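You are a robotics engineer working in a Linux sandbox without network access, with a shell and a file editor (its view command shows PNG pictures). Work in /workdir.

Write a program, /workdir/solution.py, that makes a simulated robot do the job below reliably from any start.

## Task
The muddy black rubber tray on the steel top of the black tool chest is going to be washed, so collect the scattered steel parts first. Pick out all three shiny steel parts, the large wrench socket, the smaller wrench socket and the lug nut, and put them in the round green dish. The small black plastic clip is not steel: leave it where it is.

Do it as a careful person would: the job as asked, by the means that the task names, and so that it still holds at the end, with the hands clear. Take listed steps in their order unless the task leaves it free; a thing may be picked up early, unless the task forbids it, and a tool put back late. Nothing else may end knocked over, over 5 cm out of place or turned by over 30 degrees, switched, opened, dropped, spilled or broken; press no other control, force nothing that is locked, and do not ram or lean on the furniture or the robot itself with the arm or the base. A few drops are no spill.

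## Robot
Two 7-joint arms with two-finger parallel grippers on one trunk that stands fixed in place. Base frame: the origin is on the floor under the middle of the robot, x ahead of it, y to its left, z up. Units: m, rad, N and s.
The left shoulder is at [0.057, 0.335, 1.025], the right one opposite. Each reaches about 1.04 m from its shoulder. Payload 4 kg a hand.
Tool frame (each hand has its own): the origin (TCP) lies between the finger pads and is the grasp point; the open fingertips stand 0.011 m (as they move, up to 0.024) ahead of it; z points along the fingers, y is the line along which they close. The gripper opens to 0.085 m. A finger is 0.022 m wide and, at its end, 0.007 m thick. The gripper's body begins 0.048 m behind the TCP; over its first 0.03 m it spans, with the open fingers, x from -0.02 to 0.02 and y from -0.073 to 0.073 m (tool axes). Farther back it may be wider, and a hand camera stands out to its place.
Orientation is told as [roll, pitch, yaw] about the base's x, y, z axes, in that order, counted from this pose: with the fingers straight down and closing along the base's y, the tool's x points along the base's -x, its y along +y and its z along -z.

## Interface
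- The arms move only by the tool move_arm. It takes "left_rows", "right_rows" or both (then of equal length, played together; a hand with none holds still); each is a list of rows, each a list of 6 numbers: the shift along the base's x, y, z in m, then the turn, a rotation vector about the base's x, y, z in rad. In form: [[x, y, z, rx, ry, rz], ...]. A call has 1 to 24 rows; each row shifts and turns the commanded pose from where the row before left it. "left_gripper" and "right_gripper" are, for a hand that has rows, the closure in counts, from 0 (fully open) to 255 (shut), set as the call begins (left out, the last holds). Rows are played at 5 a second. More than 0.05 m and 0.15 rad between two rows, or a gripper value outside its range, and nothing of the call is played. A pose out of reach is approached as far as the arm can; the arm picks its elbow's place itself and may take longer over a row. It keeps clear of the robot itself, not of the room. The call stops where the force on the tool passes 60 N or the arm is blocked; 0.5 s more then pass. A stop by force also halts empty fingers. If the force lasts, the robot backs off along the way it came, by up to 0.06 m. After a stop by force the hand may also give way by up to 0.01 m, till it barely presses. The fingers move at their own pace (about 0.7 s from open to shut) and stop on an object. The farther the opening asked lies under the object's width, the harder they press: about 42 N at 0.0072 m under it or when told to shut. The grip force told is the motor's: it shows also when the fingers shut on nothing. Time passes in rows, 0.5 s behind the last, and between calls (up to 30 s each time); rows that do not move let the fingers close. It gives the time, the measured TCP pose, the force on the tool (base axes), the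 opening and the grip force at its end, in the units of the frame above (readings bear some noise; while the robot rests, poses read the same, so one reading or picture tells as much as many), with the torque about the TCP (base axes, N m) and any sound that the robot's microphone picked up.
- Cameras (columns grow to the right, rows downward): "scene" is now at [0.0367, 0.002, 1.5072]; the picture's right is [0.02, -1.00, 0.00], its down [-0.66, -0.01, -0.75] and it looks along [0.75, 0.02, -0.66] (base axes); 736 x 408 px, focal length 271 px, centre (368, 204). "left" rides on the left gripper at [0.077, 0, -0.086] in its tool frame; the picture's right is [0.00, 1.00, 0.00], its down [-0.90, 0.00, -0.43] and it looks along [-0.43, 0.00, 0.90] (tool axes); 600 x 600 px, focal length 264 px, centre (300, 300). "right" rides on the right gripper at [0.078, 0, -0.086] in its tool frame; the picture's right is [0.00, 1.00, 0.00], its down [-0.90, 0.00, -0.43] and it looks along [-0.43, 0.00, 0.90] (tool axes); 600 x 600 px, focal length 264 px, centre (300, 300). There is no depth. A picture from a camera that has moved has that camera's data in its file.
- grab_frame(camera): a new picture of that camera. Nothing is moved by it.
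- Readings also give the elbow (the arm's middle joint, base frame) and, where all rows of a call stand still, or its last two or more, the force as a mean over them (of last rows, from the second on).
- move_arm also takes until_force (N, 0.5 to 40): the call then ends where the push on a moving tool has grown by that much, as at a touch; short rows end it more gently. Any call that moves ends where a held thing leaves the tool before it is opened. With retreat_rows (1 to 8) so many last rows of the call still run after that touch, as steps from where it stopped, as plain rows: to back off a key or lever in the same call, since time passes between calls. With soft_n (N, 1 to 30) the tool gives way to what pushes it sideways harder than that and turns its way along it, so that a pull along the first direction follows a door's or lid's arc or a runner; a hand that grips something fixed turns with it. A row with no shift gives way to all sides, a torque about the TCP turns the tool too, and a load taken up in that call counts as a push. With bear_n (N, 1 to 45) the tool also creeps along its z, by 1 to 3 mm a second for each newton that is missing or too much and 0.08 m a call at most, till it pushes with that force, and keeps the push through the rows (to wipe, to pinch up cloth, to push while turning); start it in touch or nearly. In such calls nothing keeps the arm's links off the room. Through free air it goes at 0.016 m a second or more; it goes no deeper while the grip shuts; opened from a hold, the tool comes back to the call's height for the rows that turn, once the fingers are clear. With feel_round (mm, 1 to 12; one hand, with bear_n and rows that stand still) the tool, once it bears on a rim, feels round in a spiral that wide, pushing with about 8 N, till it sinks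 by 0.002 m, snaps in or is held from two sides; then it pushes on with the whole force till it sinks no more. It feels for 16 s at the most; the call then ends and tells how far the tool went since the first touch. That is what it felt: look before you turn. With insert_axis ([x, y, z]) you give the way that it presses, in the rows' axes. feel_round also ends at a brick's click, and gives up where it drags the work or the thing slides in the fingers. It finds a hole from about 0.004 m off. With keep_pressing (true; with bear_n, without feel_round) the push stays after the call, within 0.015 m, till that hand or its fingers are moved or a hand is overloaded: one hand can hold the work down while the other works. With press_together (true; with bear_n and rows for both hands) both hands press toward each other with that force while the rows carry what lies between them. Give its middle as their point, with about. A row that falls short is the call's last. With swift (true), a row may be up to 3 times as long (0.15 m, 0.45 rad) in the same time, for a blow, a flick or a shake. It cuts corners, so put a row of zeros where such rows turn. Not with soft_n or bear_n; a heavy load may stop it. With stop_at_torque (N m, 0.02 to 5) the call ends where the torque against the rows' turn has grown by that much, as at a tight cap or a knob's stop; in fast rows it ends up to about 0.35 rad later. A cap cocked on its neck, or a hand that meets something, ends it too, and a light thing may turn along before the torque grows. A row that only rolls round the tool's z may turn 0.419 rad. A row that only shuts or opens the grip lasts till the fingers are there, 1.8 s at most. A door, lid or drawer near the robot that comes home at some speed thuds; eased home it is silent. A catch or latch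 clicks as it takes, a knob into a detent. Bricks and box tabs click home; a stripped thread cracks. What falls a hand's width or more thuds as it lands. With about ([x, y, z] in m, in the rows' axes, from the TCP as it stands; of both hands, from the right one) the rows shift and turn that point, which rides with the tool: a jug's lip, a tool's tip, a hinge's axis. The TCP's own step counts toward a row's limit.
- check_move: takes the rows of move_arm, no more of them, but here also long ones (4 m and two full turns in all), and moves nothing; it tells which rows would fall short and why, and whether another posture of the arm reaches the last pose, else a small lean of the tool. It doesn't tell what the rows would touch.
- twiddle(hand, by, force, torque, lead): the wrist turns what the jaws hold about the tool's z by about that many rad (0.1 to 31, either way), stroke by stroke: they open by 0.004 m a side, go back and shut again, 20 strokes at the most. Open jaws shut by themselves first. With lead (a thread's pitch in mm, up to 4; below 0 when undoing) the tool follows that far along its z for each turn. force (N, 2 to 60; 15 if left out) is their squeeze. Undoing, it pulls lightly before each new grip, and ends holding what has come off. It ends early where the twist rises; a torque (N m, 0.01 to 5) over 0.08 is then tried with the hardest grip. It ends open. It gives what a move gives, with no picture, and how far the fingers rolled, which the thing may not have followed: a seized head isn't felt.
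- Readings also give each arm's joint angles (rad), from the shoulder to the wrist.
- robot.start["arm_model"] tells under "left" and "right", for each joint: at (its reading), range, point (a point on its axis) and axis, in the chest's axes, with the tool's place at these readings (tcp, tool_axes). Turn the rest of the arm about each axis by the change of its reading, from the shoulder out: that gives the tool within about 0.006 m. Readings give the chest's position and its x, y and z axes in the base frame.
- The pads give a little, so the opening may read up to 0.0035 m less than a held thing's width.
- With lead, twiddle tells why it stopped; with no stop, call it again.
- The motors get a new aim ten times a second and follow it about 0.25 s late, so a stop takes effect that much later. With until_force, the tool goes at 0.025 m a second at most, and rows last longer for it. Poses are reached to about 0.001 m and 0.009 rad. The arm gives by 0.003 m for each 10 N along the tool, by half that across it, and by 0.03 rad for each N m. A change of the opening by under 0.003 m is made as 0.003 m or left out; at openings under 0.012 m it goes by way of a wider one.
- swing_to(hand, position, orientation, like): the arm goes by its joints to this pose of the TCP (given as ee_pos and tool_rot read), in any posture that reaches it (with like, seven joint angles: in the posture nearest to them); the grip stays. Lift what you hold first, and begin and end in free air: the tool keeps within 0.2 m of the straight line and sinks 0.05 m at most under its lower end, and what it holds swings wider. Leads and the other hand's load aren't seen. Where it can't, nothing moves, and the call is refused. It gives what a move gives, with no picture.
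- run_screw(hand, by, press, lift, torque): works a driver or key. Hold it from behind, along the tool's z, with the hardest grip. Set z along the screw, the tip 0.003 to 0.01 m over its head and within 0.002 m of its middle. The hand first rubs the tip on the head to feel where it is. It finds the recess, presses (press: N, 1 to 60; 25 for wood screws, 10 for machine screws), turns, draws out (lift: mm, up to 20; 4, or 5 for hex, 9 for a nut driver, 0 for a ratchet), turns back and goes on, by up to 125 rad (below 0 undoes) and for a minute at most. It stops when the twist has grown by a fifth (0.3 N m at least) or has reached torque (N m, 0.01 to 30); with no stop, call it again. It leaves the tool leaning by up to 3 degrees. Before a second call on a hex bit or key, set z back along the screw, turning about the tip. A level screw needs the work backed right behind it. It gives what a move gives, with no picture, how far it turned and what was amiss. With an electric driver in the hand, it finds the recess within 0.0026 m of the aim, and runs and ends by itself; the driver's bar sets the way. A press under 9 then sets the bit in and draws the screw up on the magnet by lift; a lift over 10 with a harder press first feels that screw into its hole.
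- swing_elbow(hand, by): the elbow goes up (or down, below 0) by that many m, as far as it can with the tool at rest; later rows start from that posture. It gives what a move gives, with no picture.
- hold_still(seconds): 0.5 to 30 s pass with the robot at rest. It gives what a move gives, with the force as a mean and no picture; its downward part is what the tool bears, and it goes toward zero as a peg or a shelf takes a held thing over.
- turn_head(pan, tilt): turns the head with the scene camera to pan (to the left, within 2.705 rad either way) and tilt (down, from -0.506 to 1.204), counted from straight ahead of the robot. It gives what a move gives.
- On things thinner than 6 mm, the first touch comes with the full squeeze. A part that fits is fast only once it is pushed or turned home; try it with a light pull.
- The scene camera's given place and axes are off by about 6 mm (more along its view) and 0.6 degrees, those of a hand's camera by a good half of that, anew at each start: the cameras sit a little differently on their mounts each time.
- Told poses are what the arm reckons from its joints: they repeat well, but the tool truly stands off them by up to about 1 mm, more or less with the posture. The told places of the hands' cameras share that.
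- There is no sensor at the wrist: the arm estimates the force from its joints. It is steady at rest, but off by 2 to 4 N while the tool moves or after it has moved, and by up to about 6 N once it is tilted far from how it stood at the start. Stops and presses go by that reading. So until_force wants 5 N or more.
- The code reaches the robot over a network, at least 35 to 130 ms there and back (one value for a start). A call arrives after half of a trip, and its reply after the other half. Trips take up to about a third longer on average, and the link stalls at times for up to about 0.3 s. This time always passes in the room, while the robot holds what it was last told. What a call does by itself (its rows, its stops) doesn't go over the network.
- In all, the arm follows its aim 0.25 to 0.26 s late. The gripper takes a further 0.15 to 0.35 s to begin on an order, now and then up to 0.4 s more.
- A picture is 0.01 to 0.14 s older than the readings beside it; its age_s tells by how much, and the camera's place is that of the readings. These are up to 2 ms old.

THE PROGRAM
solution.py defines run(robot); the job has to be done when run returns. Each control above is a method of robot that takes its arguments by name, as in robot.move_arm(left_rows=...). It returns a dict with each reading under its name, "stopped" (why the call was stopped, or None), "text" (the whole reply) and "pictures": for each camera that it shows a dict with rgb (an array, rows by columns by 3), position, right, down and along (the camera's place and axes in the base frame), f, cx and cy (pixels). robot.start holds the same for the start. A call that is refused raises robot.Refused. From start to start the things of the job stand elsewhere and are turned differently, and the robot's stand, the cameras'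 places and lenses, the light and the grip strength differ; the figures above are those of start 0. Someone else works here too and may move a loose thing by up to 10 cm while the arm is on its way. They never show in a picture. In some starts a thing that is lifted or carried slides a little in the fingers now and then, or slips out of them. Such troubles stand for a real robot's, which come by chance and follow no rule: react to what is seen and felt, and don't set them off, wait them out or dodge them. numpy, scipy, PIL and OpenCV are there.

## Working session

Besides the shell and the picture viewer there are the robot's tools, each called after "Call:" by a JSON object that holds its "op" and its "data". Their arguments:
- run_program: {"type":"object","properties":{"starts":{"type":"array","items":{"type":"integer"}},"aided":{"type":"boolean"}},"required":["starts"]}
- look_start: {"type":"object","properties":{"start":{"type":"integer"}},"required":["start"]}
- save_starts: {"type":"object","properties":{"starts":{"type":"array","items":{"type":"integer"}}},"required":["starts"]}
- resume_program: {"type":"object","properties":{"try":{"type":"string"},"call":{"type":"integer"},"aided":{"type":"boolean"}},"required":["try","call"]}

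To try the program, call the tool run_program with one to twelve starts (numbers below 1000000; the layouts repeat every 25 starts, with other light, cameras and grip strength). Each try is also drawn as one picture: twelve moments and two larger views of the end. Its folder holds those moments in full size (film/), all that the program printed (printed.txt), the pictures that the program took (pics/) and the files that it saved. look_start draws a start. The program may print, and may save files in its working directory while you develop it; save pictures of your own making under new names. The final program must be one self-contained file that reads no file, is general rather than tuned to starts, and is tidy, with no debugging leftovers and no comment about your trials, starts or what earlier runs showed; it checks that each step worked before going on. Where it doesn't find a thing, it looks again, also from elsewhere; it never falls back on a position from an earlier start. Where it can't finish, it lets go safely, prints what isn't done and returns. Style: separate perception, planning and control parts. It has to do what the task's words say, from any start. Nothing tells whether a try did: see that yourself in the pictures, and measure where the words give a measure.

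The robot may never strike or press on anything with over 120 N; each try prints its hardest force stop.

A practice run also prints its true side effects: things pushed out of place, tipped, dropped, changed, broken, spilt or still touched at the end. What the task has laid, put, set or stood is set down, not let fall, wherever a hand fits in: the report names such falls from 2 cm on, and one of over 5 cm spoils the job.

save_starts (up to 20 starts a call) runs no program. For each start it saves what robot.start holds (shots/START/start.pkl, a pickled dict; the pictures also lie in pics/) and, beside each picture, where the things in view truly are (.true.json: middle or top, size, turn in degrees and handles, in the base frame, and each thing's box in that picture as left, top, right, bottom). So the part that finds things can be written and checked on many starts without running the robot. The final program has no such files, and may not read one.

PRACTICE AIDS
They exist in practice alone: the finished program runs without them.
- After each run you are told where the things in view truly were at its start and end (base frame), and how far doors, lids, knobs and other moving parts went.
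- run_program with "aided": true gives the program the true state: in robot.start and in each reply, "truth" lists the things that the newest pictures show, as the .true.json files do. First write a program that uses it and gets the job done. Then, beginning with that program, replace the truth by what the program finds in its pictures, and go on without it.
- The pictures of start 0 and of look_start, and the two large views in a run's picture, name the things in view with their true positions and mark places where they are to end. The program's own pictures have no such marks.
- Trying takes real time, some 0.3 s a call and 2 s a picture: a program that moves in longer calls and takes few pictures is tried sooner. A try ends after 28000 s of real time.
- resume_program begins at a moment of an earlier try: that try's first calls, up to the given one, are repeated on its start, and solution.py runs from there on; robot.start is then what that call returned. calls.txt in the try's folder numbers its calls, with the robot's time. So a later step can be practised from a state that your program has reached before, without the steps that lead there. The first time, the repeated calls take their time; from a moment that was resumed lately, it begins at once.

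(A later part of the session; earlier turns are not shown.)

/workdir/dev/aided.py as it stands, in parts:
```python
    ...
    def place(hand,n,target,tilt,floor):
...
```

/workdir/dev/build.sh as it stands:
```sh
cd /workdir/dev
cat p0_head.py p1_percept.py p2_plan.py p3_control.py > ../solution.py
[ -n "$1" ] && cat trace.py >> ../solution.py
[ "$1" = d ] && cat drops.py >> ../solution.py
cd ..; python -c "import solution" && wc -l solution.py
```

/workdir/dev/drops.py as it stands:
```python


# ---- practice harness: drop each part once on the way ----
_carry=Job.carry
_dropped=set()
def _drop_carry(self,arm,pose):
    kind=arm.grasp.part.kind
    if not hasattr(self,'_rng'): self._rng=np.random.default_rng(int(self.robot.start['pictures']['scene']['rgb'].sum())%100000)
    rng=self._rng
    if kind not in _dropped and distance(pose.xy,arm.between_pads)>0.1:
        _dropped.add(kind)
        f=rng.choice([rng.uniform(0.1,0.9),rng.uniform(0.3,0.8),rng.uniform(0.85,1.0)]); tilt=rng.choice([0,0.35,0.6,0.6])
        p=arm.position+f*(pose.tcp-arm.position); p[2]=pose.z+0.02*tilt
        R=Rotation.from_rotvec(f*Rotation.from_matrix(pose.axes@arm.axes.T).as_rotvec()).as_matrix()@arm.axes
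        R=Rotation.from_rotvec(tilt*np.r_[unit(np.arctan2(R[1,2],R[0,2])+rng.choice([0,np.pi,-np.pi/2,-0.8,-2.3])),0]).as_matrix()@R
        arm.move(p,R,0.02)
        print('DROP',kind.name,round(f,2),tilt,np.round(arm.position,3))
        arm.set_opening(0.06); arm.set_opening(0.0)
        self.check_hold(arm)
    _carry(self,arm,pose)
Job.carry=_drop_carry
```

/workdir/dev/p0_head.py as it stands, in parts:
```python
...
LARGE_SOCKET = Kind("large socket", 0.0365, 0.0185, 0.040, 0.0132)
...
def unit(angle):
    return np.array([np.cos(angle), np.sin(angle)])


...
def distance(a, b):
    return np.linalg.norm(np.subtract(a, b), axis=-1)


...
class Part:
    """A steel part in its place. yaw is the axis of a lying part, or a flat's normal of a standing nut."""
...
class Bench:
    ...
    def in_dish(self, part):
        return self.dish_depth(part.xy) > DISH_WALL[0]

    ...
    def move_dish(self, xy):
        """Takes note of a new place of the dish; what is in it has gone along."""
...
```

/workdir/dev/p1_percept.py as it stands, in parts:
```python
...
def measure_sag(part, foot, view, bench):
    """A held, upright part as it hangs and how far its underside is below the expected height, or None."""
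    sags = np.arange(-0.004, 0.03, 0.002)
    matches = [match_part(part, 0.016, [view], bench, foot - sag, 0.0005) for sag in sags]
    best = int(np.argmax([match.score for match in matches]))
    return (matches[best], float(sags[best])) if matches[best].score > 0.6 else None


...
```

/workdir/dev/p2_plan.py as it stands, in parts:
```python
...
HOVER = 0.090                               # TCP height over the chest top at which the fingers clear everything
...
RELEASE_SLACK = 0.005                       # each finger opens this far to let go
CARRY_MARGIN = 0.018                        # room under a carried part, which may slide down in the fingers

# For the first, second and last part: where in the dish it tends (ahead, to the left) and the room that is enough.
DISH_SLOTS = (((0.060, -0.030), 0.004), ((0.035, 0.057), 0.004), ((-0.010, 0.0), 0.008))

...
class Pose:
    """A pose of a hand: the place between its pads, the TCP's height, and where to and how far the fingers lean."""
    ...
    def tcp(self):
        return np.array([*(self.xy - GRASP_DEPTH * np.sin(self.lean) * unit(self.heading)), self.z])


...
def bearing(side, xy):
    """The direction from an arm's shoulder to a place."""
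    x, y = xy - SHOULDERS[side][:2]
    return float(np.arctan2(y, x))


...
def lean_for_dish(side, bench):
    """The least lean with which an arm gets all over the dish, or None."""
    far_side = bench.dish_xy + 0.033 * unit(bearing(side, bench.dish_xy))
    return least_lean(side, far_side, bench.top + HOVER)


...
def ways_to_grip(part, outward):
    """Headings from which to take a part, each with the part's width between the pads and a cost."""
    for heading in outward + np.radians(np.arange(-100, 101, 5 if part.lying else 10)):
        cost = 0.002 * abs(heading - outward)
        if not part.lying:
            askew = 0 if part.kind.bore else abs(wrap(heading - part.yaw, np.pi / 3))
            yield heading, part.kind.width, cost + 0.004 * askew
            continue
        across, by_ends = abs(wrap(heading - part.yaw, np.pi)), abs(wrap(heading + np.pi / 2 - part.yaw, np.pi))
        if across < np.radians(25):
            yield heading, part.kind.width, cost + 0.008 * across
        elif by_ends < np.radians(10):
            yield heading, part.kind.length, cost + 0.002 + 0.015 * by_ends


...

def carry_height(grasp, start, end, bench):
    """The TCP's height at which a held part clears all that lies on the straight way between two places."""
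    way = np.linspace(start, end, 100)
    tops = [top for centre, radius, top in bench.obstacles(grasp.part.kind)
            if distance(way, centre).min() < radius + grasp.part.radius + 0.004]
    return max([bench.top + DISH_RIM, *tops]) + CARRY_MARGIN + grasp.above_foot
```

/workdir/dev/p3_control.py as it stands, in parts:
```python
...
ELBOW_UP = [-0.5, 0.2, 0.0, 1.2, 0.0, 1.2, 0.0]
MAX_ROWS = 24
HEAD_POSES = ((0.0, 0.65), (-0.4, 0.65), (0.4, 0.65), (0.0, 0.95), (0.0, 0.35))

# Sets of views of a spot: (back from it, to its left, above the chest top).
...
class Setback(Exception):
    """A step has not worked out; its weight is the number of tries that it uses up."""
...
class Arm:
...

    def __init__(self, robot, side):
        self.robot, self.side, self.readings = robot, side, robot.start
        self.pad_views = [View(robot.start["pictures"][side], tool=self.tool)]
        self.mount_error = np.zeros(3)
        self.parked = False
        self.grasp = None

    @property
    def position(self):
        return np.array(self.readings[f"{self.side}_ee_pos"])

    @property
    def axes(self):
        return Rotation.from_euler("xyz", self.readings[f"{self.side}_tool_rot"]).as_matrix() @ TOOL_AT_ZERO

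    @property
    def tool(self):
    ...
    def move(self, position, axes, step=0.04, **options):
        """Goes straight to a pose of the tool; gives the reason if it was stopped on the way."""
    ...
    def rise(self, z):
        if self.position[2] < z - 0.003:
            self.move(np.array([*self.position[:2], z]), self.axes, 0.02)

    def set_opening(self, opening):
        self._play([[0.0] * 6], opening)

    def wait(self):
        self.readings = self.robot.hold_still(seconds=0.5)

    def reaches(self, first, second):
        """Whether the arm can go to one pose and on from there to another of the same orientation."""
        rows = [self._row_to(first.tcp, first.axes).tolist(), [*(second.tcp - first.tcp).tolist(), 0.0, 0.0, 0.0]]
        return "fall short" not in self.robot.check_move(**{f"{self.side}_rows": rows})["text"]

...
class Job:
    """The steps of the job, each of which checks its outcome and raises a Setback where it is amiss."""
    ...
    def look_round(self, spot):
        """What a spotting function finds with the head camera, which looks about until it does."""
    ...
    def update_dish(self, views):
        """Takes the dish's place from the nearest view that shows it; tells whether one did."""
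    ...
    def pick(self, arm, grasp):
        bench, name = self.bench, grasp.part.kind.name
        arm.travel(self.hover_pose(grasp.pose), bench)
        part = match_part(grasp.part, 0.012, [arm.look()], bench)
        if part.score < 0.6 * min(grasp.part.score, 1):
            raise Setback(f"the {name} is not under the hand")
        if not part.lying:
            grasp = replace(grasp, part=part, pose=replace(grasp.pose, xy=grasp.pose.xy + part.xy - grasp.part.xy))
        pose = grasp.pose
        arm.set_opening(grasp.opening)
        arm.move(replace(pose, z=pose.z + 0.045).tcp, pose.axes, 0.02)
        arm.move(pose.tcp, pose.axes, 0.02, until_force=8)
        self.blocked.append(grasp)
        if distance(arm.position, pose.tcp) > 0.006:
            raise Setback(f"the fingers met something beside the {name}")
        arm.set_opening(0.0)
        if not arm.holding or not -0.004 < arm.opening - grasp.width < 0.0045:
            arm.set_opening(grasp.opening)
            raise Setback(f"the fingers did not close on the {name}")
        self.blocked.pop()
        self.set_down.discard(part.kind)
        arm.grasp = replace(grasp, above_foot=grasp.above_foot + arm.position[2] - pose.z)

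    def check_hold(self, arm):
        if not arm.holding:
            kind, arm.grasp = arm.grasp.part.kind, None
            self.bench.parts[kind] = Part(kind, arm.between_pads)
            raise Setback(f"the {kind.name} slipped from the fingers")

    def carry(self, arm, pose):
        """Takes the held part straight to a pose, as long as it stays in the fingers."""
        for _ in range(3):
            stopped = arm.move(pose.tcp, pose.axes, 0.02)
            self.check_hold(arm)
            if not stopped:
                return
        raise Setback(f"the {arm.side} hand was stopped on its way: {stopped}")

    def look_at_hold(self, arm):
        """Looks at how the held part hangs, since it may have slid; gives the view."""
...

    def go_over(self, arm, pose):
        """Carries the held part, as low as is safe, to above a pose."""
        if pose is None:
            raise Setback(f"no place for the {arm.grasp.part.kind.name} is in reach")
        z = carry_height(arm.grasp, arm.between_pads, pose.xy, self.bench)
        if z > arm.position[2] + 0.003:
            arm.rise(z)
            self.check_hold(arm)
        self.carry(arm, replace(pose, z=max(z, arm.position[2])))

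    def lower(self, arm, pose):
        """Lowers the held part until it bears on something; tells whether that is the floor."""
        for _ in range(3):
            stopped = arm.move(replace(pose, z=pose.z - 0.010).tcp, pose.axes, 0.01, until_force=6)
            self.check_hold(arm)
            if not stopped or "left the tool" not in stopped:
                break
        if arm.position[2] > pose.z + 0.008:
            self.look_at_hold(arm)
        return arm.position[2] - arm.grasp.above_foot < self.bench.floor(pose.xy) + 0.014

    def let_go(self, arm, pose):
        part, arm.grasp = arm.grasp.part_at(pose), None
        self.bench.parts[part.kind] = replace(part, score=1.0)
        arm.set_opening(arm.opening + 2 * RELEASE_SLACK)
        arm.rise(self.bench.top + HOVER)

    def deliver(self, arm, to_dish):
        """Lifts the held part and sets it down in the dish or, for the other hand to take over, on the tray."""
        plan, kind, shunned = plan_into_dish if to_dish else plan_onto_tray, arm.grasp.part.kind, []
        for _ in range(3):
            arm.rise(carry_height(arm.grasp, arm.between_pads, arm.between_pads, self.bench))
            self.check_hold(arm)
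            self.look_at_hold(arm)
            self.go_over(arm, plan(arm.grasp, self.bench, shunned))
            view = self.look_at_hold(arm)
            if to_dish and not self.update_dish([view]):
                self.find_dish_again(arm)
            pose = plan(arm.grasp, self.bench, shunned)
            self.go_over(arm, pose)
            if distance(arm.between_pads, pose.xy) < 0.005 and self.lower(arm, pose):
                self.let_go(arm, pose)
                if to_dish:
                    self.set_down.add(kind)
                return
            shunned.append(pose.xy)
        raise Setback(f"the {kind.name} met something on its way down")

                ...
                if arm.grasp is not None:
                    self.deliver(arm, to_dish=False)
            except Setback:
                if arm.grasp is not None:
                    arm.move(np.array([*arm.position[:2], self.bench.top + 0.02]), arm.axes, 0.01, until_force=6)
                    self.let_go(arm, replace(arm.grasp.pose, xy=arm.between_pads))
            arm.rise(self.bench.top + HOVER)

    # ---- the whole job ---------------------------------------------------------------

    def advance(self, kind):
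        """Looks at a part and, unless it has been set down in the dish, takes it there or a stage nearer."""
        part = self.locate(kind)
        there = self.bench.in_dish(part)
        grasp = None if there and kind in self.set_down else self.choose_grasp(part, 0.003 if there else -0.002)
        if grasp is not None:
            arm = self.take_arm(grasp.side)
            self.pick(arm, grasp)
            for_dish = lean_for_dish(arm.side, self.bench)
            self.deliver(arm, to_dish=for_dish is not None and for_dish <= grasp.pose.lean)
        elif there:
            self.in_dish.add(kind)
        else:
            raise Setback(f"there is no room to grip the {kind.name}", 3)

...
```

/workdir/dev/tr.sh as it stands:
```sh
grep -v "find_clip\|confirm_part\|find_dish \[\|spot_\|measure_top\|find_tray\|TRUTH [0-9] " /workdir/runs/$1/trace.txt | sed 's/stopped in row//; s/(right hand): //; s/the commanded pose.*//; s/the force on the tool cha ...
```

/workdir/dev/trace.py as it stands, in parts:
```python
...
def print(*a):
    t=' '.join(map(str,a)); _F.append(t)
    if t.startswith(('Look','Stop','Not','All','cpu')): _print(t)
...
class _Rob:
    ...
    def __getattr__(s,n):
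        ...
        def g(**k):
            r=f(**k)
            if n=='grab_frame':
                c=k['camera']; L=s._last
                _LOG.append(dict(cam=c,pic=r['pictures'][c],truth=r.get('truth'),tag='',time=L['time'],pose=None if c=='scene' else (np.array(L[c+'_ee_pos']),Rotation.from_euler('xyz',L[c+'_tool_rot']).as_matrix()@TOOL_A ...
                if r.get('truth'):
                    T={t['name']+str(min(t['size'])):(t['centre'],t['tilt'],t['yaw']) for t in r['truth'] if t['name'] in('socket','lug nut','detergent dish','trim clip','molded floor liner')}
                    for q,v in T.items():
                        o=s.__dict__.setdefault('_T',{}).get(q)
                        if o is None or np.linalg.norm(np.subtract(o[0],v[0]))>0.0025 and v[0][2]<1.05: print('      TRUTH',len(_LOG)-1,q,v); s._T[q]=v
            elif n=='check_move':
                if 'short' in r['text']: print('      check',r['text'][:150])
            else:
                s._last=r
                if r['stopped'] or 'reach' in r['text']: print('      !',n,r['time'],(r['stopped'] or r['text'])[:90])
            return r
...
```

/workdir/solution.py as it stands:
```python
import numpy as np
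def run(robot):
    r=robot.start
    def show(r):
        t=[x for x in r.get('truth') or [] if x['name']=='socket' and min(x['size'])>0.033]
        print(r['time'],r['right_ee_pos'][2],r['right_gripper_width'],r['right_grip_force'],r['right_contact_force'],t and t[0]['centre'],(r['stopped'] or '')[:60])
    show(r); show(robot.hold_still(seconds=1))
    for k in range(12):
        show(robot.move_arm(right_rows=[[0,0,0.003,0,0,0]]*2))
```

```bash
cd /workdir/dev; python - <<'EOF'
def sub(f,a,b):
    s=open(f).read(); assert s.count(a)==1,(f,a,s.count(a)); open(f,'w').write(s.replace(a,b))
def between(f,a,b,new):
    s=open(f).read(); i=s.index(a); j=s.index(b,i); open(f,'w').write(s[:i]+new+s[j:])
P='p2_plan.py'; C='p3_control.py'
sub(P,"yield heading, part.kind.width, cost + 0.008 * across","yield heading, 2 * part.kind.radius, cost + 0.008 * across")
sub(P,'''which may slide down in the fingers
''','''which may slide down in the fingers
DISH_MARGIN = 0.012                         # the same over the dish, just after a look at how the part hangs
DISH_STANDOFF = 0.105                       # that look is taken this far from the dish's middle
''')
sub(P,"def carry_height(grasp, start, end, bench):","def carry_height(grasp, start, end, bench, margin):")
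sub(P,"*tops]) + CARRY_MARGIN + grasp","*tops]) + margin + grasp")
between(C,"    @property\n    def holding","    @property\n    def between_pads",'')
sub(C,'''    def reaches(self, first, second):''','''    def grips(self, width):
        """Whether the fingers press on something that wide; fingers that are slack or on their way get time to settle."""
        for _ in range(3):
            pressing = self.readings[f"{self.side}_grip_force"] > 5
            if pressing and abs(self.opening - width) < 0.0045:
                return True
            self.wait()
        return False

    def reaches(self, first, second):''')
sub(C,"        if not arm.holding or not -0.004 < arm.opening - grasp.width < 0.0045:","        if not arm.grips(grasp.width):")
between(C,"    def check_hold(self, arm):","    def carry(self",'''    def check_hold(self, arm):
        if arm.grips(arm.grasp.width):
            return
        kind = arm.grasp.part.kind
        if arm.opening > EMPTY_OPENING:
            self.put_down(arm)
        arm.grasp, self.bench.parts[kind] = None, Part(kind, arm.between_pads)
        raise Setback(f"the {kind.name} slipped from the fingers")

''')
between(C,"    def go_over(self","    def lower(self",'''    def lift(self, arm, margin):
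        arm.rise(carry_height(arm.grasp, arm.between_pads, arm.between_pads, self.bench, margin))
        self.check_hold(arm)
        self.update_dish([self.look_at_hold(arm)])

    def go_over(self, arm, pose, margin):
        """Carries the held part, as low as is safe, to above a pose; tells whether the arm got there."""
        z = carry_height(arm.grasp, arm.between_pads, pose.xy, self.bench, margin)
        arm.rise(z)
        self.check_hold(arm)
        self.carry(arm, replace(pose, z=z))
        return distance(arm.between_pads, pose.xy) < 0.005

    def approach_dish(self, arm):
        """Carries the held part to just short of the dish, and from there looks at both."""
        away = arm.between_pads - self.bench.dish_xy
        if np.linalg.norm(away) < DISH_STANDOFF:
            return
        pose = self.choose_place(arm, plan_into_dish)
        self.go_over(arm, replace(pose, xy=self.bench.dish_xy + DISH_STANDOFF * away / np.linalg.norm(away)), CARRY_MARGIN)
        if not self.update_dish([self.look_at_hold(arm)]):
            self.find_dish_again(arm)

    def find_dish_again(self, arm):
        """Looks for the dish with the head camera, and goes to it if it now stands elsewhere."""
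        xy = self.look_round(spot_dish)
        if xy is None or distance(xy, self.bench.dish_xy) < 0.03:
            raise Setback("the hand's camera does not show the dish")
        self.bench.move_dish(xy)
        self.approach_dish(arm)

    def choose_place(self, arm, plan, shunned=()):
        pose = plan(arm.grasp, self.bench, shunned)
        if pose is None:
            raise Setback(f"no place for the {arm.grasp.part.kind.name} is in reach")
        return pose

''')
between(C,"    def deliver(self","    # ---- the whole job",'''    def put_down(self, arm):
        """Sets the held part down on whatever is under it."""
        arm.move(np.array([*arm.position[:2], self.bench.top + 0.02]), arm.axes, 0.01, until_force=6)
        self.let_go(arm, replace(arm.grasp.pose, xy=arm.between_pads))

    def set_down_by(self, arm, plan, margin):
        """Sets the held part down where a plan says; where it meets something too early, at another place."""
        shunned = []
        for _ in range(3):
            pose = self.choose_place(arm, plan, shunned)
            if self.go_over(arm, pose, margin) and self.lower(arm, pose):
                return self.let_go(arm, pose)
            shunned.append(pose.xy)
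            self.lift(arm, margin)
        raise Setback(f"the {arm.grasp.part.kind.name} met something on its way down")

    def deliver(self, arm):
        """Lifts the gripped part and takes it to the dish or, for the other hand to take over, to the tray's near end."""
        gripped, kind = arm.grasp, arm.grasp.part.kind
        self.lift(arm, DISH_MARGIN if self.bench.in_dish(gripped.part) else CARRY_MARGIN)
        if arm.grasp.above_foot > gripped.above_foot + 0.015:
            self.put_down(arm)
            raise Setback(f"the {kind.name} slid down to the fingertips")
        for_dish = lean_for_dish(arm.side, self.bench)
        if for_dish is None or for_dish > gripped.pose.lean:
            return self.set_down_by(arm, plan_onto_tray, CARRY_MARGIN)
        self.approach_dish(arm)
        self.set_down_by(arm, plan_into_dish, DISH_MARGIN)
        self.set_down.add(kind)

    def free_hands(self):
        """After a setback: sets down what a hand still holds, on the tray or else where it is, and lifts the hands."""
        for arm in self.arms.values():
            if arm.grasp is not None:
                with suppress(Setback):
                    self.set_down_by(arm, plan_onto_tray, CARRY_MARGIN)
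            if arm.grasp is not None:
                self.put_down(arm)
            arm.rise(self.bench.top + HOVER)

''')
sub(C,'''            for_dish = lean_for_dish(arm.side, self.bench)
            self.deliver(arm, to_dish=for_dish is not None and for_dish <= grasp.pose.lean)
''','''            self.deliver(arm)
''')
sub(C,"MAX_ROWS = 24\n","MAX_ROWS = 24\nEMPTY_OPENING = 0.012\n")
s=open('trace.py').read()
s=s.replace("print('      !',n,r['time'],","print('      !',n,r['time'],np.round(r['right_ee_pos'],3),r['right_grip_force'],")
open('trace.py','w').write(s)
s=open('drops.py').read()
s=s.replace("distance(pose.xy,arm.between_pads)>0.1:","distance(pose.xy,arm.between_pads)>0.06 and rng.random()<0.6:").replace("p[2]=pose.z+0.02*tilt","p[2]=pose.z+0.01*tilt")
open('drops.py','w').write(s)
EOF
sh build.sh t; sed -n '/def lower/,/def put_down/p' p3_control.py
```

```text
1321 solution.py
    def lower(self, arm, pose):
        """Lowers the held part until it bears on something; tells whether that is the floor."""
        for _ in range(3):
            stopped = arm.move(replace(pose, z=pose.z - 0.010).tcp, pose.axes, 0.01, until_force=6)
            self.check_hold(arm)
            if not stopped or "left the tool" not in stopped:
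                break
        if arm.position[2] > pose.z + 0.008:
            self.look_at_hold(arm)
        return arm.position[2] - arm.grasp.above_foot < self.bench.floor(pose.xy) + 0.014

    def let_go(self, arm, pose):
        part, arm.grasp = arm.grasp.part_at(pose), None
        self.bench.parts[part.kind] = replace(part, score=1.0)
        arm.set_opening(arm.opening + 2 * RELEASE_SLACK)
        arm.rise(self.bench.top + HOVER)

    def put_down(self, arm):
```

Call:
{"op": "run_program", "data": {"starts": [35,36,76,79,83,75,77,80,81,82], "aided": true}}

```text
start 35: the program ran to its end; ended at 159 s after 124 calls; force stops 0; side effects: none; picture: runs/012_start35/film.png
truly, at the start (base frame, m): socket middle [0.615, 0.19, 1.043], turned -90.0 degrees; detergent dish middle [0.645, -0.381, 1.031], turned 58.0 degrees; socket middle [0.535, -0.04, 1.041], turned -90.0 degrees; lug nut middle [0.625, 0.07, 1.039], turned -90.0 degrees; trim clip middle [0.515, 0.11, 1.032], turned -90.0 degrees; chest key middle [0.47, -0.259, 1.02], turned -90.0 degrees; molded floor liner middle [0.575, 0.07, 1.03], turned -90.0 degrees; chest lock knob middle [0.379, -0.035, 0.947], turned to 0.0 degrees (shut 0.0, open 90.0)
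truly, at the end (base frame, m): socket middle [0.625, -0.376, 1.04], turned -139.0 degrees; detergent dish middle [0.645, -0.381, 1.031], turned 58.0 degrees; socket middle [0.678, -0.394, 1.038], turned -130.0 degrees; lug nut middle [0.661, -0.353, 1.036], turned -122.0 degrees; chest key middle [0.47, -0.259, 1.02], turned -90.0 degrees; foam cannon head middle [0.55, 0.829, 0.966], turned -90.0 degrees
truly, parts that move: chest lock knob turns from 0 (shut) to 90 (open) degrees: 0 at the start, 0 to 0 on the way, 0 at the end; wide top chest drawer slides from 0 (shut) to 464 (open) mm: 0 at the start, 0 to 0 on the way, 0 at the end; tablet power key slides from 0 (shut) to 3 (open) mm: -0 at the start, -0 to -0 on the way, -0 at the end; tablet screen turns from 0 (shut) to 115 (open) degrees: 110.1 at the start, 110.1 to 110.1 on the way, 110.1 at the end; first right chest drawer slides from 0 (shut) to 464 (open) mm: 0 at the start, 0 to 0 on the way, 0 at the end; first left chest drawer slides from 0 (shut) to 464 (open) mm: 0 at the start, 0 to 0 on the way, 0 at the end
All three steel parts are in the dish.
cpu 11 pictures 31

start 36: the program ran to its end; ended at 249 s after 205 calls; force stops 0; side effects: none; picture: runs/012_start36/film.png
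truly, at the start (base frame, m): socket middle [0.665, 0.235, 1.043], turned -90.0 degrees; detergent dish middle [0.791, -0.175, 1.031], turned -172.0 degrees; socket middle [0.585, 0.005, 1.041], turned -90.0 degrees; lug nut middle [0.675, 0.115, 1.039], turned -90.0 degrees; chest lock knob middle [0.429, -0.085, 0.947], turned to 0.0 degrees (shut 0.0, open 90.0); chest key middle [0.52, -0.309, 1.02], turned -90.0 degrees; trim clip middle [0.565, 0.155, 1.032], turned -90.0 degrees; molded floor liner middle [0.625, 0.115, 1.03], turned -90.0 degrees
truly, at the end (base frame, m): socket middle [0.773, -0.178, 1.04], turned -122.0 degrees; detergent dish middle [0.791, -0.175, 1.031], turned -172.0 degrees; socket middle [0.829, -0.187, 1.038], turned -117.0 degrees; lug nut middle [0.803, -0.148, 1.03], turned -76.0 degrees; chest key middle [0.52, -0.309, 1.02], turned -90.0 degrees; foam cannon head middle [0.6, 0.779, 0.966], turned -90.0 degrees
truly, parts that move: chest lock knob turns from 0 (shut) to 90 (open) degrees: 0 at the start, 0 to 0 on the way, 0 at the end; wide top chest drawer slides from 0 (shut) to 464 (open) mm: 0 at the start, 0 to 0 on the way, 0 at the end; tablet power key slides from 0 (shut) to 3 (open) mm: -0 at the start, -0 to -0 on the way, -0 at the end; tablet screen turns from 0 (shut) to 115 (open) degrees: 110.1 at the start, 110.1 to 110.1 on the way, 110.1 at the end; first left chest drawer slides from 0 (shut) to 464 (open) mm: 0 at the start, 0 to 0 on the way, 0 at the end
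Looking again: the smaller socket slipped from the fingers.
Looking again: the smaller socket is not under the hand.
Looking again: the lug nut slipped from the fingers.
All three steel parts are in the dish.
cpu 27 pictures 52

start 76: the program ran to its end; ended at 174 s after 123 calls; force stops 0; side effects: none; picture: runs/012_start76/film.png
truly, at the start (base frame, m): socket middle [0.713, 0.29, 1.043], turned -90.0 degrees; detergent dish middle [0.812, -0.278, 1.031], turned -138.0 degrees; socket middle [0.633, 0.06, 1.041], turned -90.0 degrees; lug nut middle [0.723, 0.17, 1.039], turned -90.0 degrees; chest key middle [0.52, -0.209, 1.02], turned -90.0 degrees; chest lock knob middle [0.429, 0.015, 0.947], turned to 0.0 degrees (shut 0.0, open 90.0)
truly, at the end (base frame, m): socket middle [0.802, -0.283, 1.04], turned -110.0 degrees; detergent dish middle [0.812, -0.278, 1.031], turned -138.0 degrees; socket middle [0.847, -0.286, 1.038], turned -121.0 degrees; lug nut middle [0.825, -0.248, 1.036], turned -93.0 degrees; chest key middle [0.52, -0.209, 1.02], turned -90.0 degrees; trim clip middle [0.613, 0.21, 1.032], turned -90.0 degrees
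truly, parts that move: chest lock knob turns from 0 (shut) to 90 (open) degrees: 0 at the start, 0 to 0 on the way, 0 at the end; wide top chest drawer slides from 0 (shut) to 464 (open) mm: 0 at the start, 0 to 0 on the way, 0 at the end; tablet power key slides from 0 (shut) to 3 (open) mm: -0 at the start, -0 to -0 on the way, -0 at the end; tablet screen turns from 0 (shut) to 115 (open) degrees: 110.1 at the start, 110.1 to 110.1 on the way, 110.1 at the end; first right chest drawer slides from 0 (shut) to 464 (open) mm: 0 at the start, 0 to 0 on the way, 0 at the end; first left chest drawer slides from 0 (shut) to 464 (open) mm: 0 at the start, 0 to 0 on the way, 0 at the end
All three steel parts are in the dish.
cpu 12 pictures 31

start 79: the program ran to its end; ended at 178 s after 146 calls; force stops 0; side effects: none; picture: runs/012_start79/film.png
truly, at the start (base frame, m): socket middle [0.612, 0.19, 1.043], turned -90.0 degrees; detergent dish middle [0.777, -0.375, 1.031], turned 140.0 degrees; socket middle [0.532, -0.04, 1.041], turned -90.0 degrees; lug nut middle [0.622, 0.07, 1.039], turned -90.0 degrees; chest key middle [0.52, -0.309, 1.02], turned -90.0 degrees; chest lock knob middle [0.429, -0.085, 0.947], turned to 0.0 degrees (shut 0.0, open 90.0); trim clip middle [0.512, 0.11, 1.032], turned -90.0 degrees; molded floor liner middle [0.572, 0.07, 1.03], turned -90.0 degrees
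truly, at the end (base frame, m): socket middle [0.761, -0.376, 1.04], turned -117.0 degrees; detergent dish middle [0.777, -0.375, 1.031], turned 140.0 degrees; socket middle [0.812, -0.38, 1.038], turned -126.0 degrees; lug nut middle [0.788, -0.344, 1.036], turned 179.0 degrees; chest key middle [0.52, -0.309, 1.02], turned -90.0 degrees; foam cannon head middle [0.6, 0.779, 0.966], turned -90.0 degrees
truly, parts that move: chest lock knob turns from 0 (shut) to 90 (open) degrees: 0 at the start, 0 to 0 on the way, 0 at the end; tablet power key slides from 0 (shut) to 3 (open) mm: -0 at the start, -0 to -0 on the way, -0 at the end; wide top chest drawer slides from 0 (shut) to 464 (open) mm: 0 at the start, 0 to 0 on the way, 0 at the end; tablet screen turns from 0 (shut) to 115 (open) degrees: 110.1 at the start, 110.1 to 110.1 on the way, 110.1 at the end; first right chest drawer slides from 0 (shut) to 464 (open) mm: 0 at the start, 0 to 0 on the way, 0 at the end; first left chest drawer slides from 0 (shut) to 464 (open) mm: 0 at the start, 0 to 0 on the way, 0 at the end
Looking again: the lug nut is not under the hand.
All three steel parts are in the dish.
cpu 13 pictures 39

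start 83: the program ran to its end; ended at 182 s after 124 calls; force stops 0; side effects: none; picture: runs/012_start83/film.png
truly, at the start (base frame, m): socket middle [0.786, 0.24, 1.043], turned -90.0 degrees; detergent dish middle [0.783, -0.307, 1.031], turned -123.0 degrees; socket middle [0.706, 0.01, 1.041], turned -90.0 degrees; lug nut middle [0.796, 0.12, 1.039], turned -90.0 degrees; chest key middle [0.57, -0.259, 1.02], turned -90.0 degrees; chest lock knob middle [0.479, -0.035, 0.947], turned to 0.0 degrees (shut 0.0, open 90.0)
truly, at the end (base frame, m): socket middle [0.773, -0.314, 1.04], turned -108.0 degrees; detergent dish middle [0.784, -0.309, 1.031], turned -124.0 degrees; socket middle [0.82, -0.314, 1.038], turned -116.0 degrees; lug nut middle [0.795, -0.281, 1.036], turned -96.0 degrees; chest key middle [0.57, -0.259, 1.02], turned -90.0 degrees
truly, parts that move: chest lock knob turns from 0 (shut) to 90 (open) degrees: 0 at the start, 0 to 0 on the way, 0 at the end; wide top chest drawer slides from 0 (shut) to 464 (open) mm: 0 at the start, 0 to 0 on the way, 0 at the end; tablet power key slides from 0 (shut) to 3 (open) mm: -0 at the start, -0 to -0 on the way, -0 at the end; tablet screen turns from 0 (shut) to 115 (open) degrees: 110.1 at the start, 110.1 to 110.1 on the way, 110.1 at the end; first right chest drawer slides from 0 (shut) to 464 (open) mm: 0 at the start, 0 to 0 on the way, 0 at the end; first left chest drawer slides from 0 (shut) to 464 (open) mm: 0 at the start, 0 to 0 on the way, 0 at the end
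All three steel parts are in the dish.
cpu 13 pictures 31

start 75: the program ran to its end; ended at 158 s after 121 calls; force stops 0; side effects: none; picture: runs/012_start75/film.png
truly, at the start (base frame, m): socket middle [0.685, 0.24, 1.043], turned -90.0 degrees; detergent dish middle [0.795, -0.273, 1.031], turned 137.0 degrees; socket middle [0.605, 0.01, 1.041], turned -90.0 degrees; lug nut middle [0.695, 0.12, 1.039], turned -90.0 degrees; chest key middle [0.57, -0.259, 1.02], turned -90.0 degrees; chest lock knob middle [0.479, -0.035, 0.947], turned to 0.0 degrees (shut 0.0, open 90.0); trim clip middle [0.585, 0.16, 1.032], turned -90.0 degrees; molded floor liner middle [0.645, 0.12, 1.03], turned -90.0 degrees
truly, at the end (base frame, m): socket middle [0.774, -0.277, 1.04], turned -128.0 degrees; detergent dish middle [0.795, -0.273, 1.031], turned 137.0 degrees; socket middle [0.828, -0.282, 1.038], turned -118.0 degrees; lug nut middle [0.806, -0.245, 1.036], turned -113.0 degrees; chest key middle [0.57, -0.259, 1.02], turned -90.0 degrees
truly, parts that move: chest lock knob turns from 0 (shut) to 90 (open) degrees: 0 at the start, 0 to 0 on the way, 0 at the end; wide top chest drawer slides from 0 (shut) to 464 (open) mm: 0 at the start, 0 to 0 on the way, 0 at the end; tablet power key slides from 0 (shut) to 3 (open) mm: -0 at the start, -0 to -0 on the way, -0 at the end; tablet screen turns from 0 (shut) to 115 (open) degrees: 110.1 at the start, 110.1 to 110.1 on the way, 110.1 at the end; first right chest drawer slides from 0 (shut) to 464 (open) mm: 0 at the start, 0 to 0 on the way, 0 at the end; first left chest drawer slides from 0 (shut) to 464 (open) mm: 0 at the start, 0 to 0 on the way, 0 at the end
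All three steel parts are in the dish.
cpu 10 pictures 31

start 77: the program ran to its end; ended at 233 s after 177 calls; force stops 0; side effects: none; picture: runs/012_start77/film.png
truly, at the start (base frame, m): socket middle [0.665, 0.114, 1.043], turned -90.0 degrees; detergent dish middle [0.719, -0.34, 1.031], turned 2.0 degrees; socket middle [0.585, -0.116, 1.041], turned -90.0 degrees; lug nut middle [0.675, -0.006, 1.039], turned -90.0 degrees; chest key middle [0.52, -0.309, 1.02], turned -90.0 degrees; chest lock knob middle [0.429, -0.085, 0.947], turned to 0.0 degrees (shut 0.0, open 90.0); trim clip middle [0.565, 0.034, 1.032], turned -90.0 degrees; molded floor liner middle [0.625, -0.006, 1.03], turned -90.0 degrees
truly, at the end (base frame, m): socket middle [0.707, -0.352, 1.04], turned -140.0 degrees; detergent dish middle [0.719, -0.34, 1.031], turned 2.0 degrees; socket middle [0.752, -0.348, 1.038], turned -113.0 degrees; lug nut middle [0.724, -0.314, 1.03], turned -67.0 degrees; chest key middle [0.52, -0.309, 1.02], turned -90.0 degrees; foam cannon head middle [0.6, 0.779, 0.966], turned -90.0 degrees
truly, parts that move: chest lock knob turns from 0 (shut) to 90 (open) degrees: 0 at the start, 0 to 0 on the way, 0 at the end; wide top chest drawer slides from 0 (shut) to 464 (open) mm: 0 at the start, 0 to 0 on the way, 0 at the end; tablet power key slides from 0 (shut) to 3 (open) mm: -0 at the start, -0 to -0 on the way, -0 at the end; tablet screen turns from 0 (shut) to 115 (open) degrees: 110.1 at the start, 110.1 to 110.1 on the way, 110.1 at the end; first right chest drawer slides from 0 (shut) to 464 (open) mm: 0 at the start, 0 to 0 on the way, 0 at the end; first left chest drawer slides from 0 (shut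) to 464 (open) mm: 0 at the start, 0 to 0 on the way, 0 at the end
Looking again: the lug nut slipped from the fingers.
Looking again: the large socket is not under the hand.
All three steel parts are in the dish.
cpu 27 pictures 46

start 80: the program ran to its end; ended at 170 s after 137 calls; force stops 0; side effects: none; picture: runs/012_start80/film.png
truly, at the start (base frame, m): socket middle [0.674, 0.24, 1.043], turned -90.0 degrees; detergent dish middle [0.753, -0.201, 1.031], turned 127.0 degrees; socket middle [0.594, 0.01, 1.041], turned -90.0 degrees; lug nut middle [0.684, 0.12, 1.039], turned -90.0 degrees; chest key middle [0.47, -0.259, 1.02], turned -90.0 degrees; chest lock knob middle [0.379, -0.035, 0.947], turned to 0.0 degrees (shut 0.0, open 90.0); trim clip middle [0.574, 0.16, 1.032], turned -90.0 degrees
truly, at the end (base frame, m): socket middle [0.731, -0.208, 1.04], turned -122.0 degrees; detergent dish middle [0.753, -0.201, 1.031], turned 127.0 degrees; socket middle [0.784, -0.204, 1.038], turned -148.0 degrees; lug nut middle [0.758, -0.169, 1.036], turned -107.0 degrees; chest key middle [0.47, -0.259, 1.02], turned -90.0 degrees; foam cannon head middle [0.55, 0.829, 0.966], turned -90.0 degrees
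truly, parts that move: chest lock knob turns from 0 (shut) to 90 (open) degrees: 0 at the start, 0 to 0 on the way, 0 at the end; wide top chest drawer slides from 0 (shut) to 464 (open) mm: 0 at the start, 0 to 0 on the way, 0 at the end; tablet power key slides from 0 (shut) to 3 (open) mm: -0 at the start, -0 to -0 on the way, -0 at the end; tablet screen turns from 0 (shut) to 115 (open) degrees: 110.1 at the start, 110.1 to 110.1 on the way, 110.1 at the end; first left chest drawer slides from 0 (shut) to 464 (open) mm: 0 at the start, 0 to 0 on the way, 0 at the end
All three steel parts are in the dish.
cpu 11 pictures 36

start 81: the program ran to its end; ended at 175 s after 146 calls; force stops 0; side effects: none; picture: runs/012_start81/film.png
truly, at the start (base frame, m): socket middle [0.665, 0.157, 1.043], turned -90.0 degrees; detergent dish middle [0.734, -0.332, 1.031], turned -43.0 degrees; socket middle [0.585, -0.073, 1.041], turned -90.0 degrees; lug nut middle [0.675, 0.037, 1.039], turned -90.0 degrees; chest lock knob middle [0.429, -0.085, 0.947], turned to 0.0 degrees (shut 0.0, open 90.0); chest key middle [0.52, -0.309, 1.02], turned -90.0 degrees; trim clip middle [0.565, 0.077, 1.032], turned -90.0 degrees; molded floor liner middle [0.625, 0.037, 1.03], turned -90.0 degrees
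truly, at the end (base frame, m): socket middle [0.72, -0.333, 1.04], turned -110.0 degrees; detergent dish middle [0.734, -0.332, 1.031], turned -43.0 degrees; socket middle [0.768, -0.345, 1.038], turned -88.0 degrees; lug nut middle [0.748, -0.307, 1.036], turned -98.0 degrees; chest key middle [0.52, -0.309, 1.02], turned -90.0 degrees; foam cannon head middle [0.6, 0.779, 0.966], turned -90.0 degrees
truly, parts that move: chest lock knob turns from 0 (shut) to 90 (open) degrees: 0 at the start, 0 to 0 on the way, 0 at the end; wide top chest drawer slides from 0 (shut) to 464 (open) mm: 0 at the start, 0 to 0 on the way, 0 at the end; tablet power key slides from 0 (shut) to 3 (open) mm: -0 at the start, -0 to -0 on the way, -0 at the end; tablet screen turns from 0 (shut) to 115 (open) degrees: 110.1 at the start, 110.1 to 110.1 on the way, 110.1 at the end; first right chest drawer slides from 0 (shut) to 464 (open) mm: 0 at the start, 0 to 0 on the way, 0 at the end; first left chest drawer slides from 0 (shut) to 464 (open) mm: 0 at the start, 0 to 0 on the way, 0 at the end
Looking again: the smaller socket is not under the hand.
All three steel parts are in the dish.
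cpu 12 pictures 39

start 82: the program ran to its end; ended at 172 s after 122 calls; force stops 0; side effects: none; picture: runs/012_start82/film.png
truly, at the start (base frame, m): socket middle [0.665, 0.222, 1.043], turned -90.0 degrees; detergent dish middle [0.715, -0.369, 1.031], turned 179.0 degrees; socket middle [0.585, -0.008, 1.041], turned -90.0 degrees; lug nut middle [0.675, 0.102, 1.039], turned -90.0 degrees; chest key middle [0.52, -0.309, 1.02], turned -90.0 degrees; chest lock knob middle [0.429, -0.085, 0.947], turned to 0.0 degrees (shut 0.0, open 90.0)
truly, at the end (base frame, m): socket middle [0.688, -0.375, 1.04], turned -118.0 degrees; detergent dish middle [0.715, -0.369, 1.031], turned 179.0 degrees; socket middle [0.75, -0.374, 1.038], turned -127.0 degrees; lug nut middle [0.717, -0.351, 1.036], turned -122.0 degrees; chest key middle [0.52, -0.309, 1.02], turned -90.0 degrees; foam cannon head middle [0.6, 0.779, 0.966], turned -90.0 degrees
truly, parts that move: chest lock knob turns from 0 (shut) to 90 (open) degrees: 0 at the start, 0 to 0 on the way, 0 at the end; wide top chest drawer slides from 0 (shut) to 464 (open) mm: 0 at the start, 0 to 0 on the way, 0 at the end; tablet power key slides from 0 (shut) to 3 (open) mm: -0 at the start, -0 to -0 on the way, -0 at the end; tablet screen turns from 0 (shut) to 115 (open) degrees: 110.1 at the start, 110.1 to 110.1 on the way, 110.1 at the end; first right chest drawer slides from 0 (shut) to 464 (open) mm: 0 at the start, 0 to 0 on the way, 0 at the end; first left chest drawer slides from 0 (shut) to 464 (open) mm: 0 at the start, 0 to 0 on the way, 0 at the end
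All three steel parts are in the dish.
cpu 13 pictures 31
```

```bash
cd /workdir; grep -h -A3 "left the tool" runs/012*/trace.txt | sed 's/stopped in row//; s/(right hand): //; s/the commanded pose.*//' | cut -c1-120| grep -v "seek_part"; echo; grep -c "None" runs/012*/trace.txt | tr '\n' ' '; echo; grep "None" runs/012*/trace.txt | grep -v "pick None" | sort | uniq -c | awk '{print $1,$2,$3,$4}' | grep -v find_clip; sed -n 1,22p runs/012_start80/trace.txt | grep -v TRUTH; sh dev/tr.sh 012_start82 | sed -n '9,20p'; grep -h "^locate" runs/012*/trace.txt | awk '{print $2,$NF}' | sort | awk '{a[$1]=a[$1]" "$2} END{for(k in a)print k,a[k]}'; grep -h measure_sag runs/012*/trace.txt | tr -d '(),' | awk '{a[$2]=a[$2]" "$(NF-1)"/"$NF*1000} END{for(k in a)print k,a[k]}'
```

```text
      ! move_arm 61.3 [ 0.663 -0.07   1.099] 22.9  7 the held thing left the tool; 
Looking again: the smaller socket slipped from the fingers.
      TRUTH 12 socket0.027 ([0.638, -0.042, 1.041], 0, -102.0)
   find_dish [ 0.7895 -0.1713]
--
      ! move_arm 145.6 [0.667 0.112 1.096] 22.1  3 the held thing left the tool; 
Looking again: the lug nut slipped from the fingers.
      TRUTH 33 lug nut0.019 ([0.702, 0.117, 1.033], 90, -87.0)
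--
      ! move_arm 98.2 [ 0.682 -0.099  1.092] 34.6  5 the held thing left the tool; 
Looking again: the lug nut slipped from the fingers.
      TRUTH 19 lug nut0.019 ([0.71, -0.07, 1.033], 90, -89.0)
   find_dish [ 0.7205 -0.3375]

runs/012_start35/trace.txt:8 runs/012_start36/trace.txt:12 runs/012_start75/trace.txt:8 runs/012_start76/trace.txt:8 runs/012_start77/trace.txt:12 runs/012_start79/trace.txt:9 runs/012_start80/trace.txt:8 runs/012_start81/trace.txt:8 runs/012_start82/trace.txt:8 runs/012_start83/trace.txt:8 
1 runs/012_start77/trace.txt: find_dish None
   spot_tray ([0.6377 0.122 ], 1.6322)
   spot_dish [ 0.7476 -0.2023]
   measure_top 1.0134
   find_tray ([0.6357 0.118 ], 1.5624)
   find_clip [0.5747 0.16  ]
   find_dish [ 0.7536 -0.2023]
   seek_part smaller socket[ 0.6667 -0.017 ] yaw 0 s 1.53
   find_dish [ 0.7526 -0.2003]
   seek_part smaller socket[ 0.6677 -0.017 ] yaw 0 s 1.93
   find_clip [0.5757 0.159 ]
locate smaller socket[ 0.6677 -0.017 ] yaw 0 s 1.93
choose_grasp G right P[ 0.668 -0.017] z 1.056 h 28 l 35 w 0.0265 o 0.055 af 0.0354
pick None | right [ 0.6614 -0.0195  1.0559] w 0.0267 t 68.8
   measure_sag (smaller socket[ 0.6679 -0.0168] yaw 0 s 1.60, 0.0000)
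   find_dish [ 0.7536 -0.1993]
lower True | right [ 0.7413 -0.3752  1.0542] w 0.0269 t 71.3
      TRUTH 13 socket0.027 ([0.75, -0.374, 1.038], 0, -127.0)
locate smaller socket[ 0.7486 -0.3749] yaw 0 s 2.00
locate lug nut[0.6742 0.1008] yaw 30 s 1.90
choose_grasp G right P[0.674 0.101] z 1.052 h 35 l 35 w 0.019 o 0.05 af 0.0307
pick None | right [0.6682 0.0973 1.0521] w 0.0189 t 98.0
   measure_sag (lug nut[0.6738 0.1035] yaw 38 s 1.29, -0.0040)
   plan_release P[ 0.715 -0.358] z 1.045 h -2 l 35
   measure_sag (lug nut[ 0.7061 -0.2619] yaw 0 s 1.34, 0.0020)
   plan_release P[ 0.716 -0.353] z 1.047 h -2 l 35
      ! move_arm 114.0 [ 0.709 -0.353  1.052] 30.8  5 force
lower True | right [ 0.7092 -0.3526  1.0515] w 0.0191 t 114.0
smaller  1.79 1.82 1.84 1.90 1.90 1.91 1.92 1.93 1.94 1.95 1.97 1.98 1.98 2.00 2.00 2.02 2.08 2.09 2.10 2.11 2.16 2.18 2.22
lug  1.45 1.67 1.71 1.74 1.75 1.76 1.76 1.77 1.77 1.79 1.79 1.80 1.81 1.81 1.83 1.85 1.85 1.87 1.87 1.88 1.90 1.91 1.94
large  1.66 1.69 1.73 1.74 1.76 1.77 1.80 1.81 1.83 1.88 2.06 2.08 2.10 2.11 2.11 2.12 2.12 2.13 2.13 2.13 2.15
large  1.69/4 1.59/6 1.49/2 1.35/0 1.56/2 1.70/0 1.89/2 1.57/0 1.59/0 1.49/2 1.64/2 1.64/0 1.51/2 1.51/0 1.62/2 1.50/0 1.77/2 1.50/2 1.89/0 1.55/2
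lug  1.39/0 1.12/6 1.49/2 1.43/0 1.41/2 1.38/0 1.55/-2 1.43/-2 1.48/6 1.45/2 1.45/4 1.44/-2 1.44/0 1.29/-4 1.34/2 1.62/2 1.41/0
smaller  1.42/2 1.31/0 1.68/0 1.28/0 1.14/2 1.52/0 1.41/0 1.43/0 1.60/0 1.53/0 1.48/0 1.42/0 1.53/2 1.60/0 1.71/0 1.78/0 1.55/0 1.77/0 1.56/0 1.39/0 1.66/0
```

```bash
cd /workdir/dev; python - <<'EOF'
def sub(f,a,b):
    s=open(f).read(); assert s.count(a)==1,(f,a,s.count(a)); open(f,'w').write(s.replace(a,b))
sub('p1_percept.py',"sags = np.arange(-0.004, 0.03, 0.002)","sags = np.arange(0, 0.03, 0.002)")
sub('p3_control.py',"0.003 if there else -0.002)","0.003 if there else -0.006)")
EOF
cat > corner.py <<'EOF'


# ---- practice harness: lay each part down by a wall or in a corner ----
_deliver=Job.deliver
_dropped=set()
def _corner(self,arm):
    kind=arm.grasp.part.kind; b=self.bench
    if not hasattr(self,'_rng'): self._rng=np.random.default_rng(int(self.robot.start['pictures']['scene']['rgb'].sum())%100000)
    rng=self._rng
    if kind in _dropped: return _deliver(self,arm)
    _dropped.add(kind)
    sx=rng.choice([-1,1]); sy=-1 if kind!=LARGE_SOCKET else rng.choice([-1,1])
    out=rng.random()<0.3
    xy=b.tray_xy+(np.array([sx*0.06,-0.262]) if out else np.array([sx*0.072,sy*0.145]))
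    way=np.arctan2(sy,sx)+rng.uniform(-0.7,0.7) if not out else np.pi/2+rng.uniform(-0.6,0.6)
    arm.rise(1.12)
    pose=Pose(xy,1.12,bearing(arm.side,xy),arm.grasp.pose.lean)
    R=Rotation.from_rotvec(0.62*np.r_[unit(way+np.pi/2),0]).as_matrix()@pose.axes
    arm.move(pose.tcp,R,0.02); arm.move(np.r_[pose.tcp[:2],1.085],R,0.02,until_force=8)
    print('DROP',kind.name,out,np.round(arm.position,3))
    arm.set_opening(0.06); arm.rise(1.12); arm.set_opening(0.0)
    self.check_hold(arm)
    return _deliver(self,arm)
Job.deliver=_corner
EOF
cat > build.sh <<'EOF'
cd /workdir/dev
cat p0_head.py p1_percept.py p2_plan.py p3_control.py > ../solution.py
[ -n "$1" ] && cat trace.py >> ../solution.py
[ "$1" = d ] && cat drops.py >> ../solution.py
[ "$1" = c ] && cat corner.py >> ../solution.py
cd ..; python -c "import solution" && wc -l solution.py
EOF
sh build.sh c
```

```text
1345 solution.py
```

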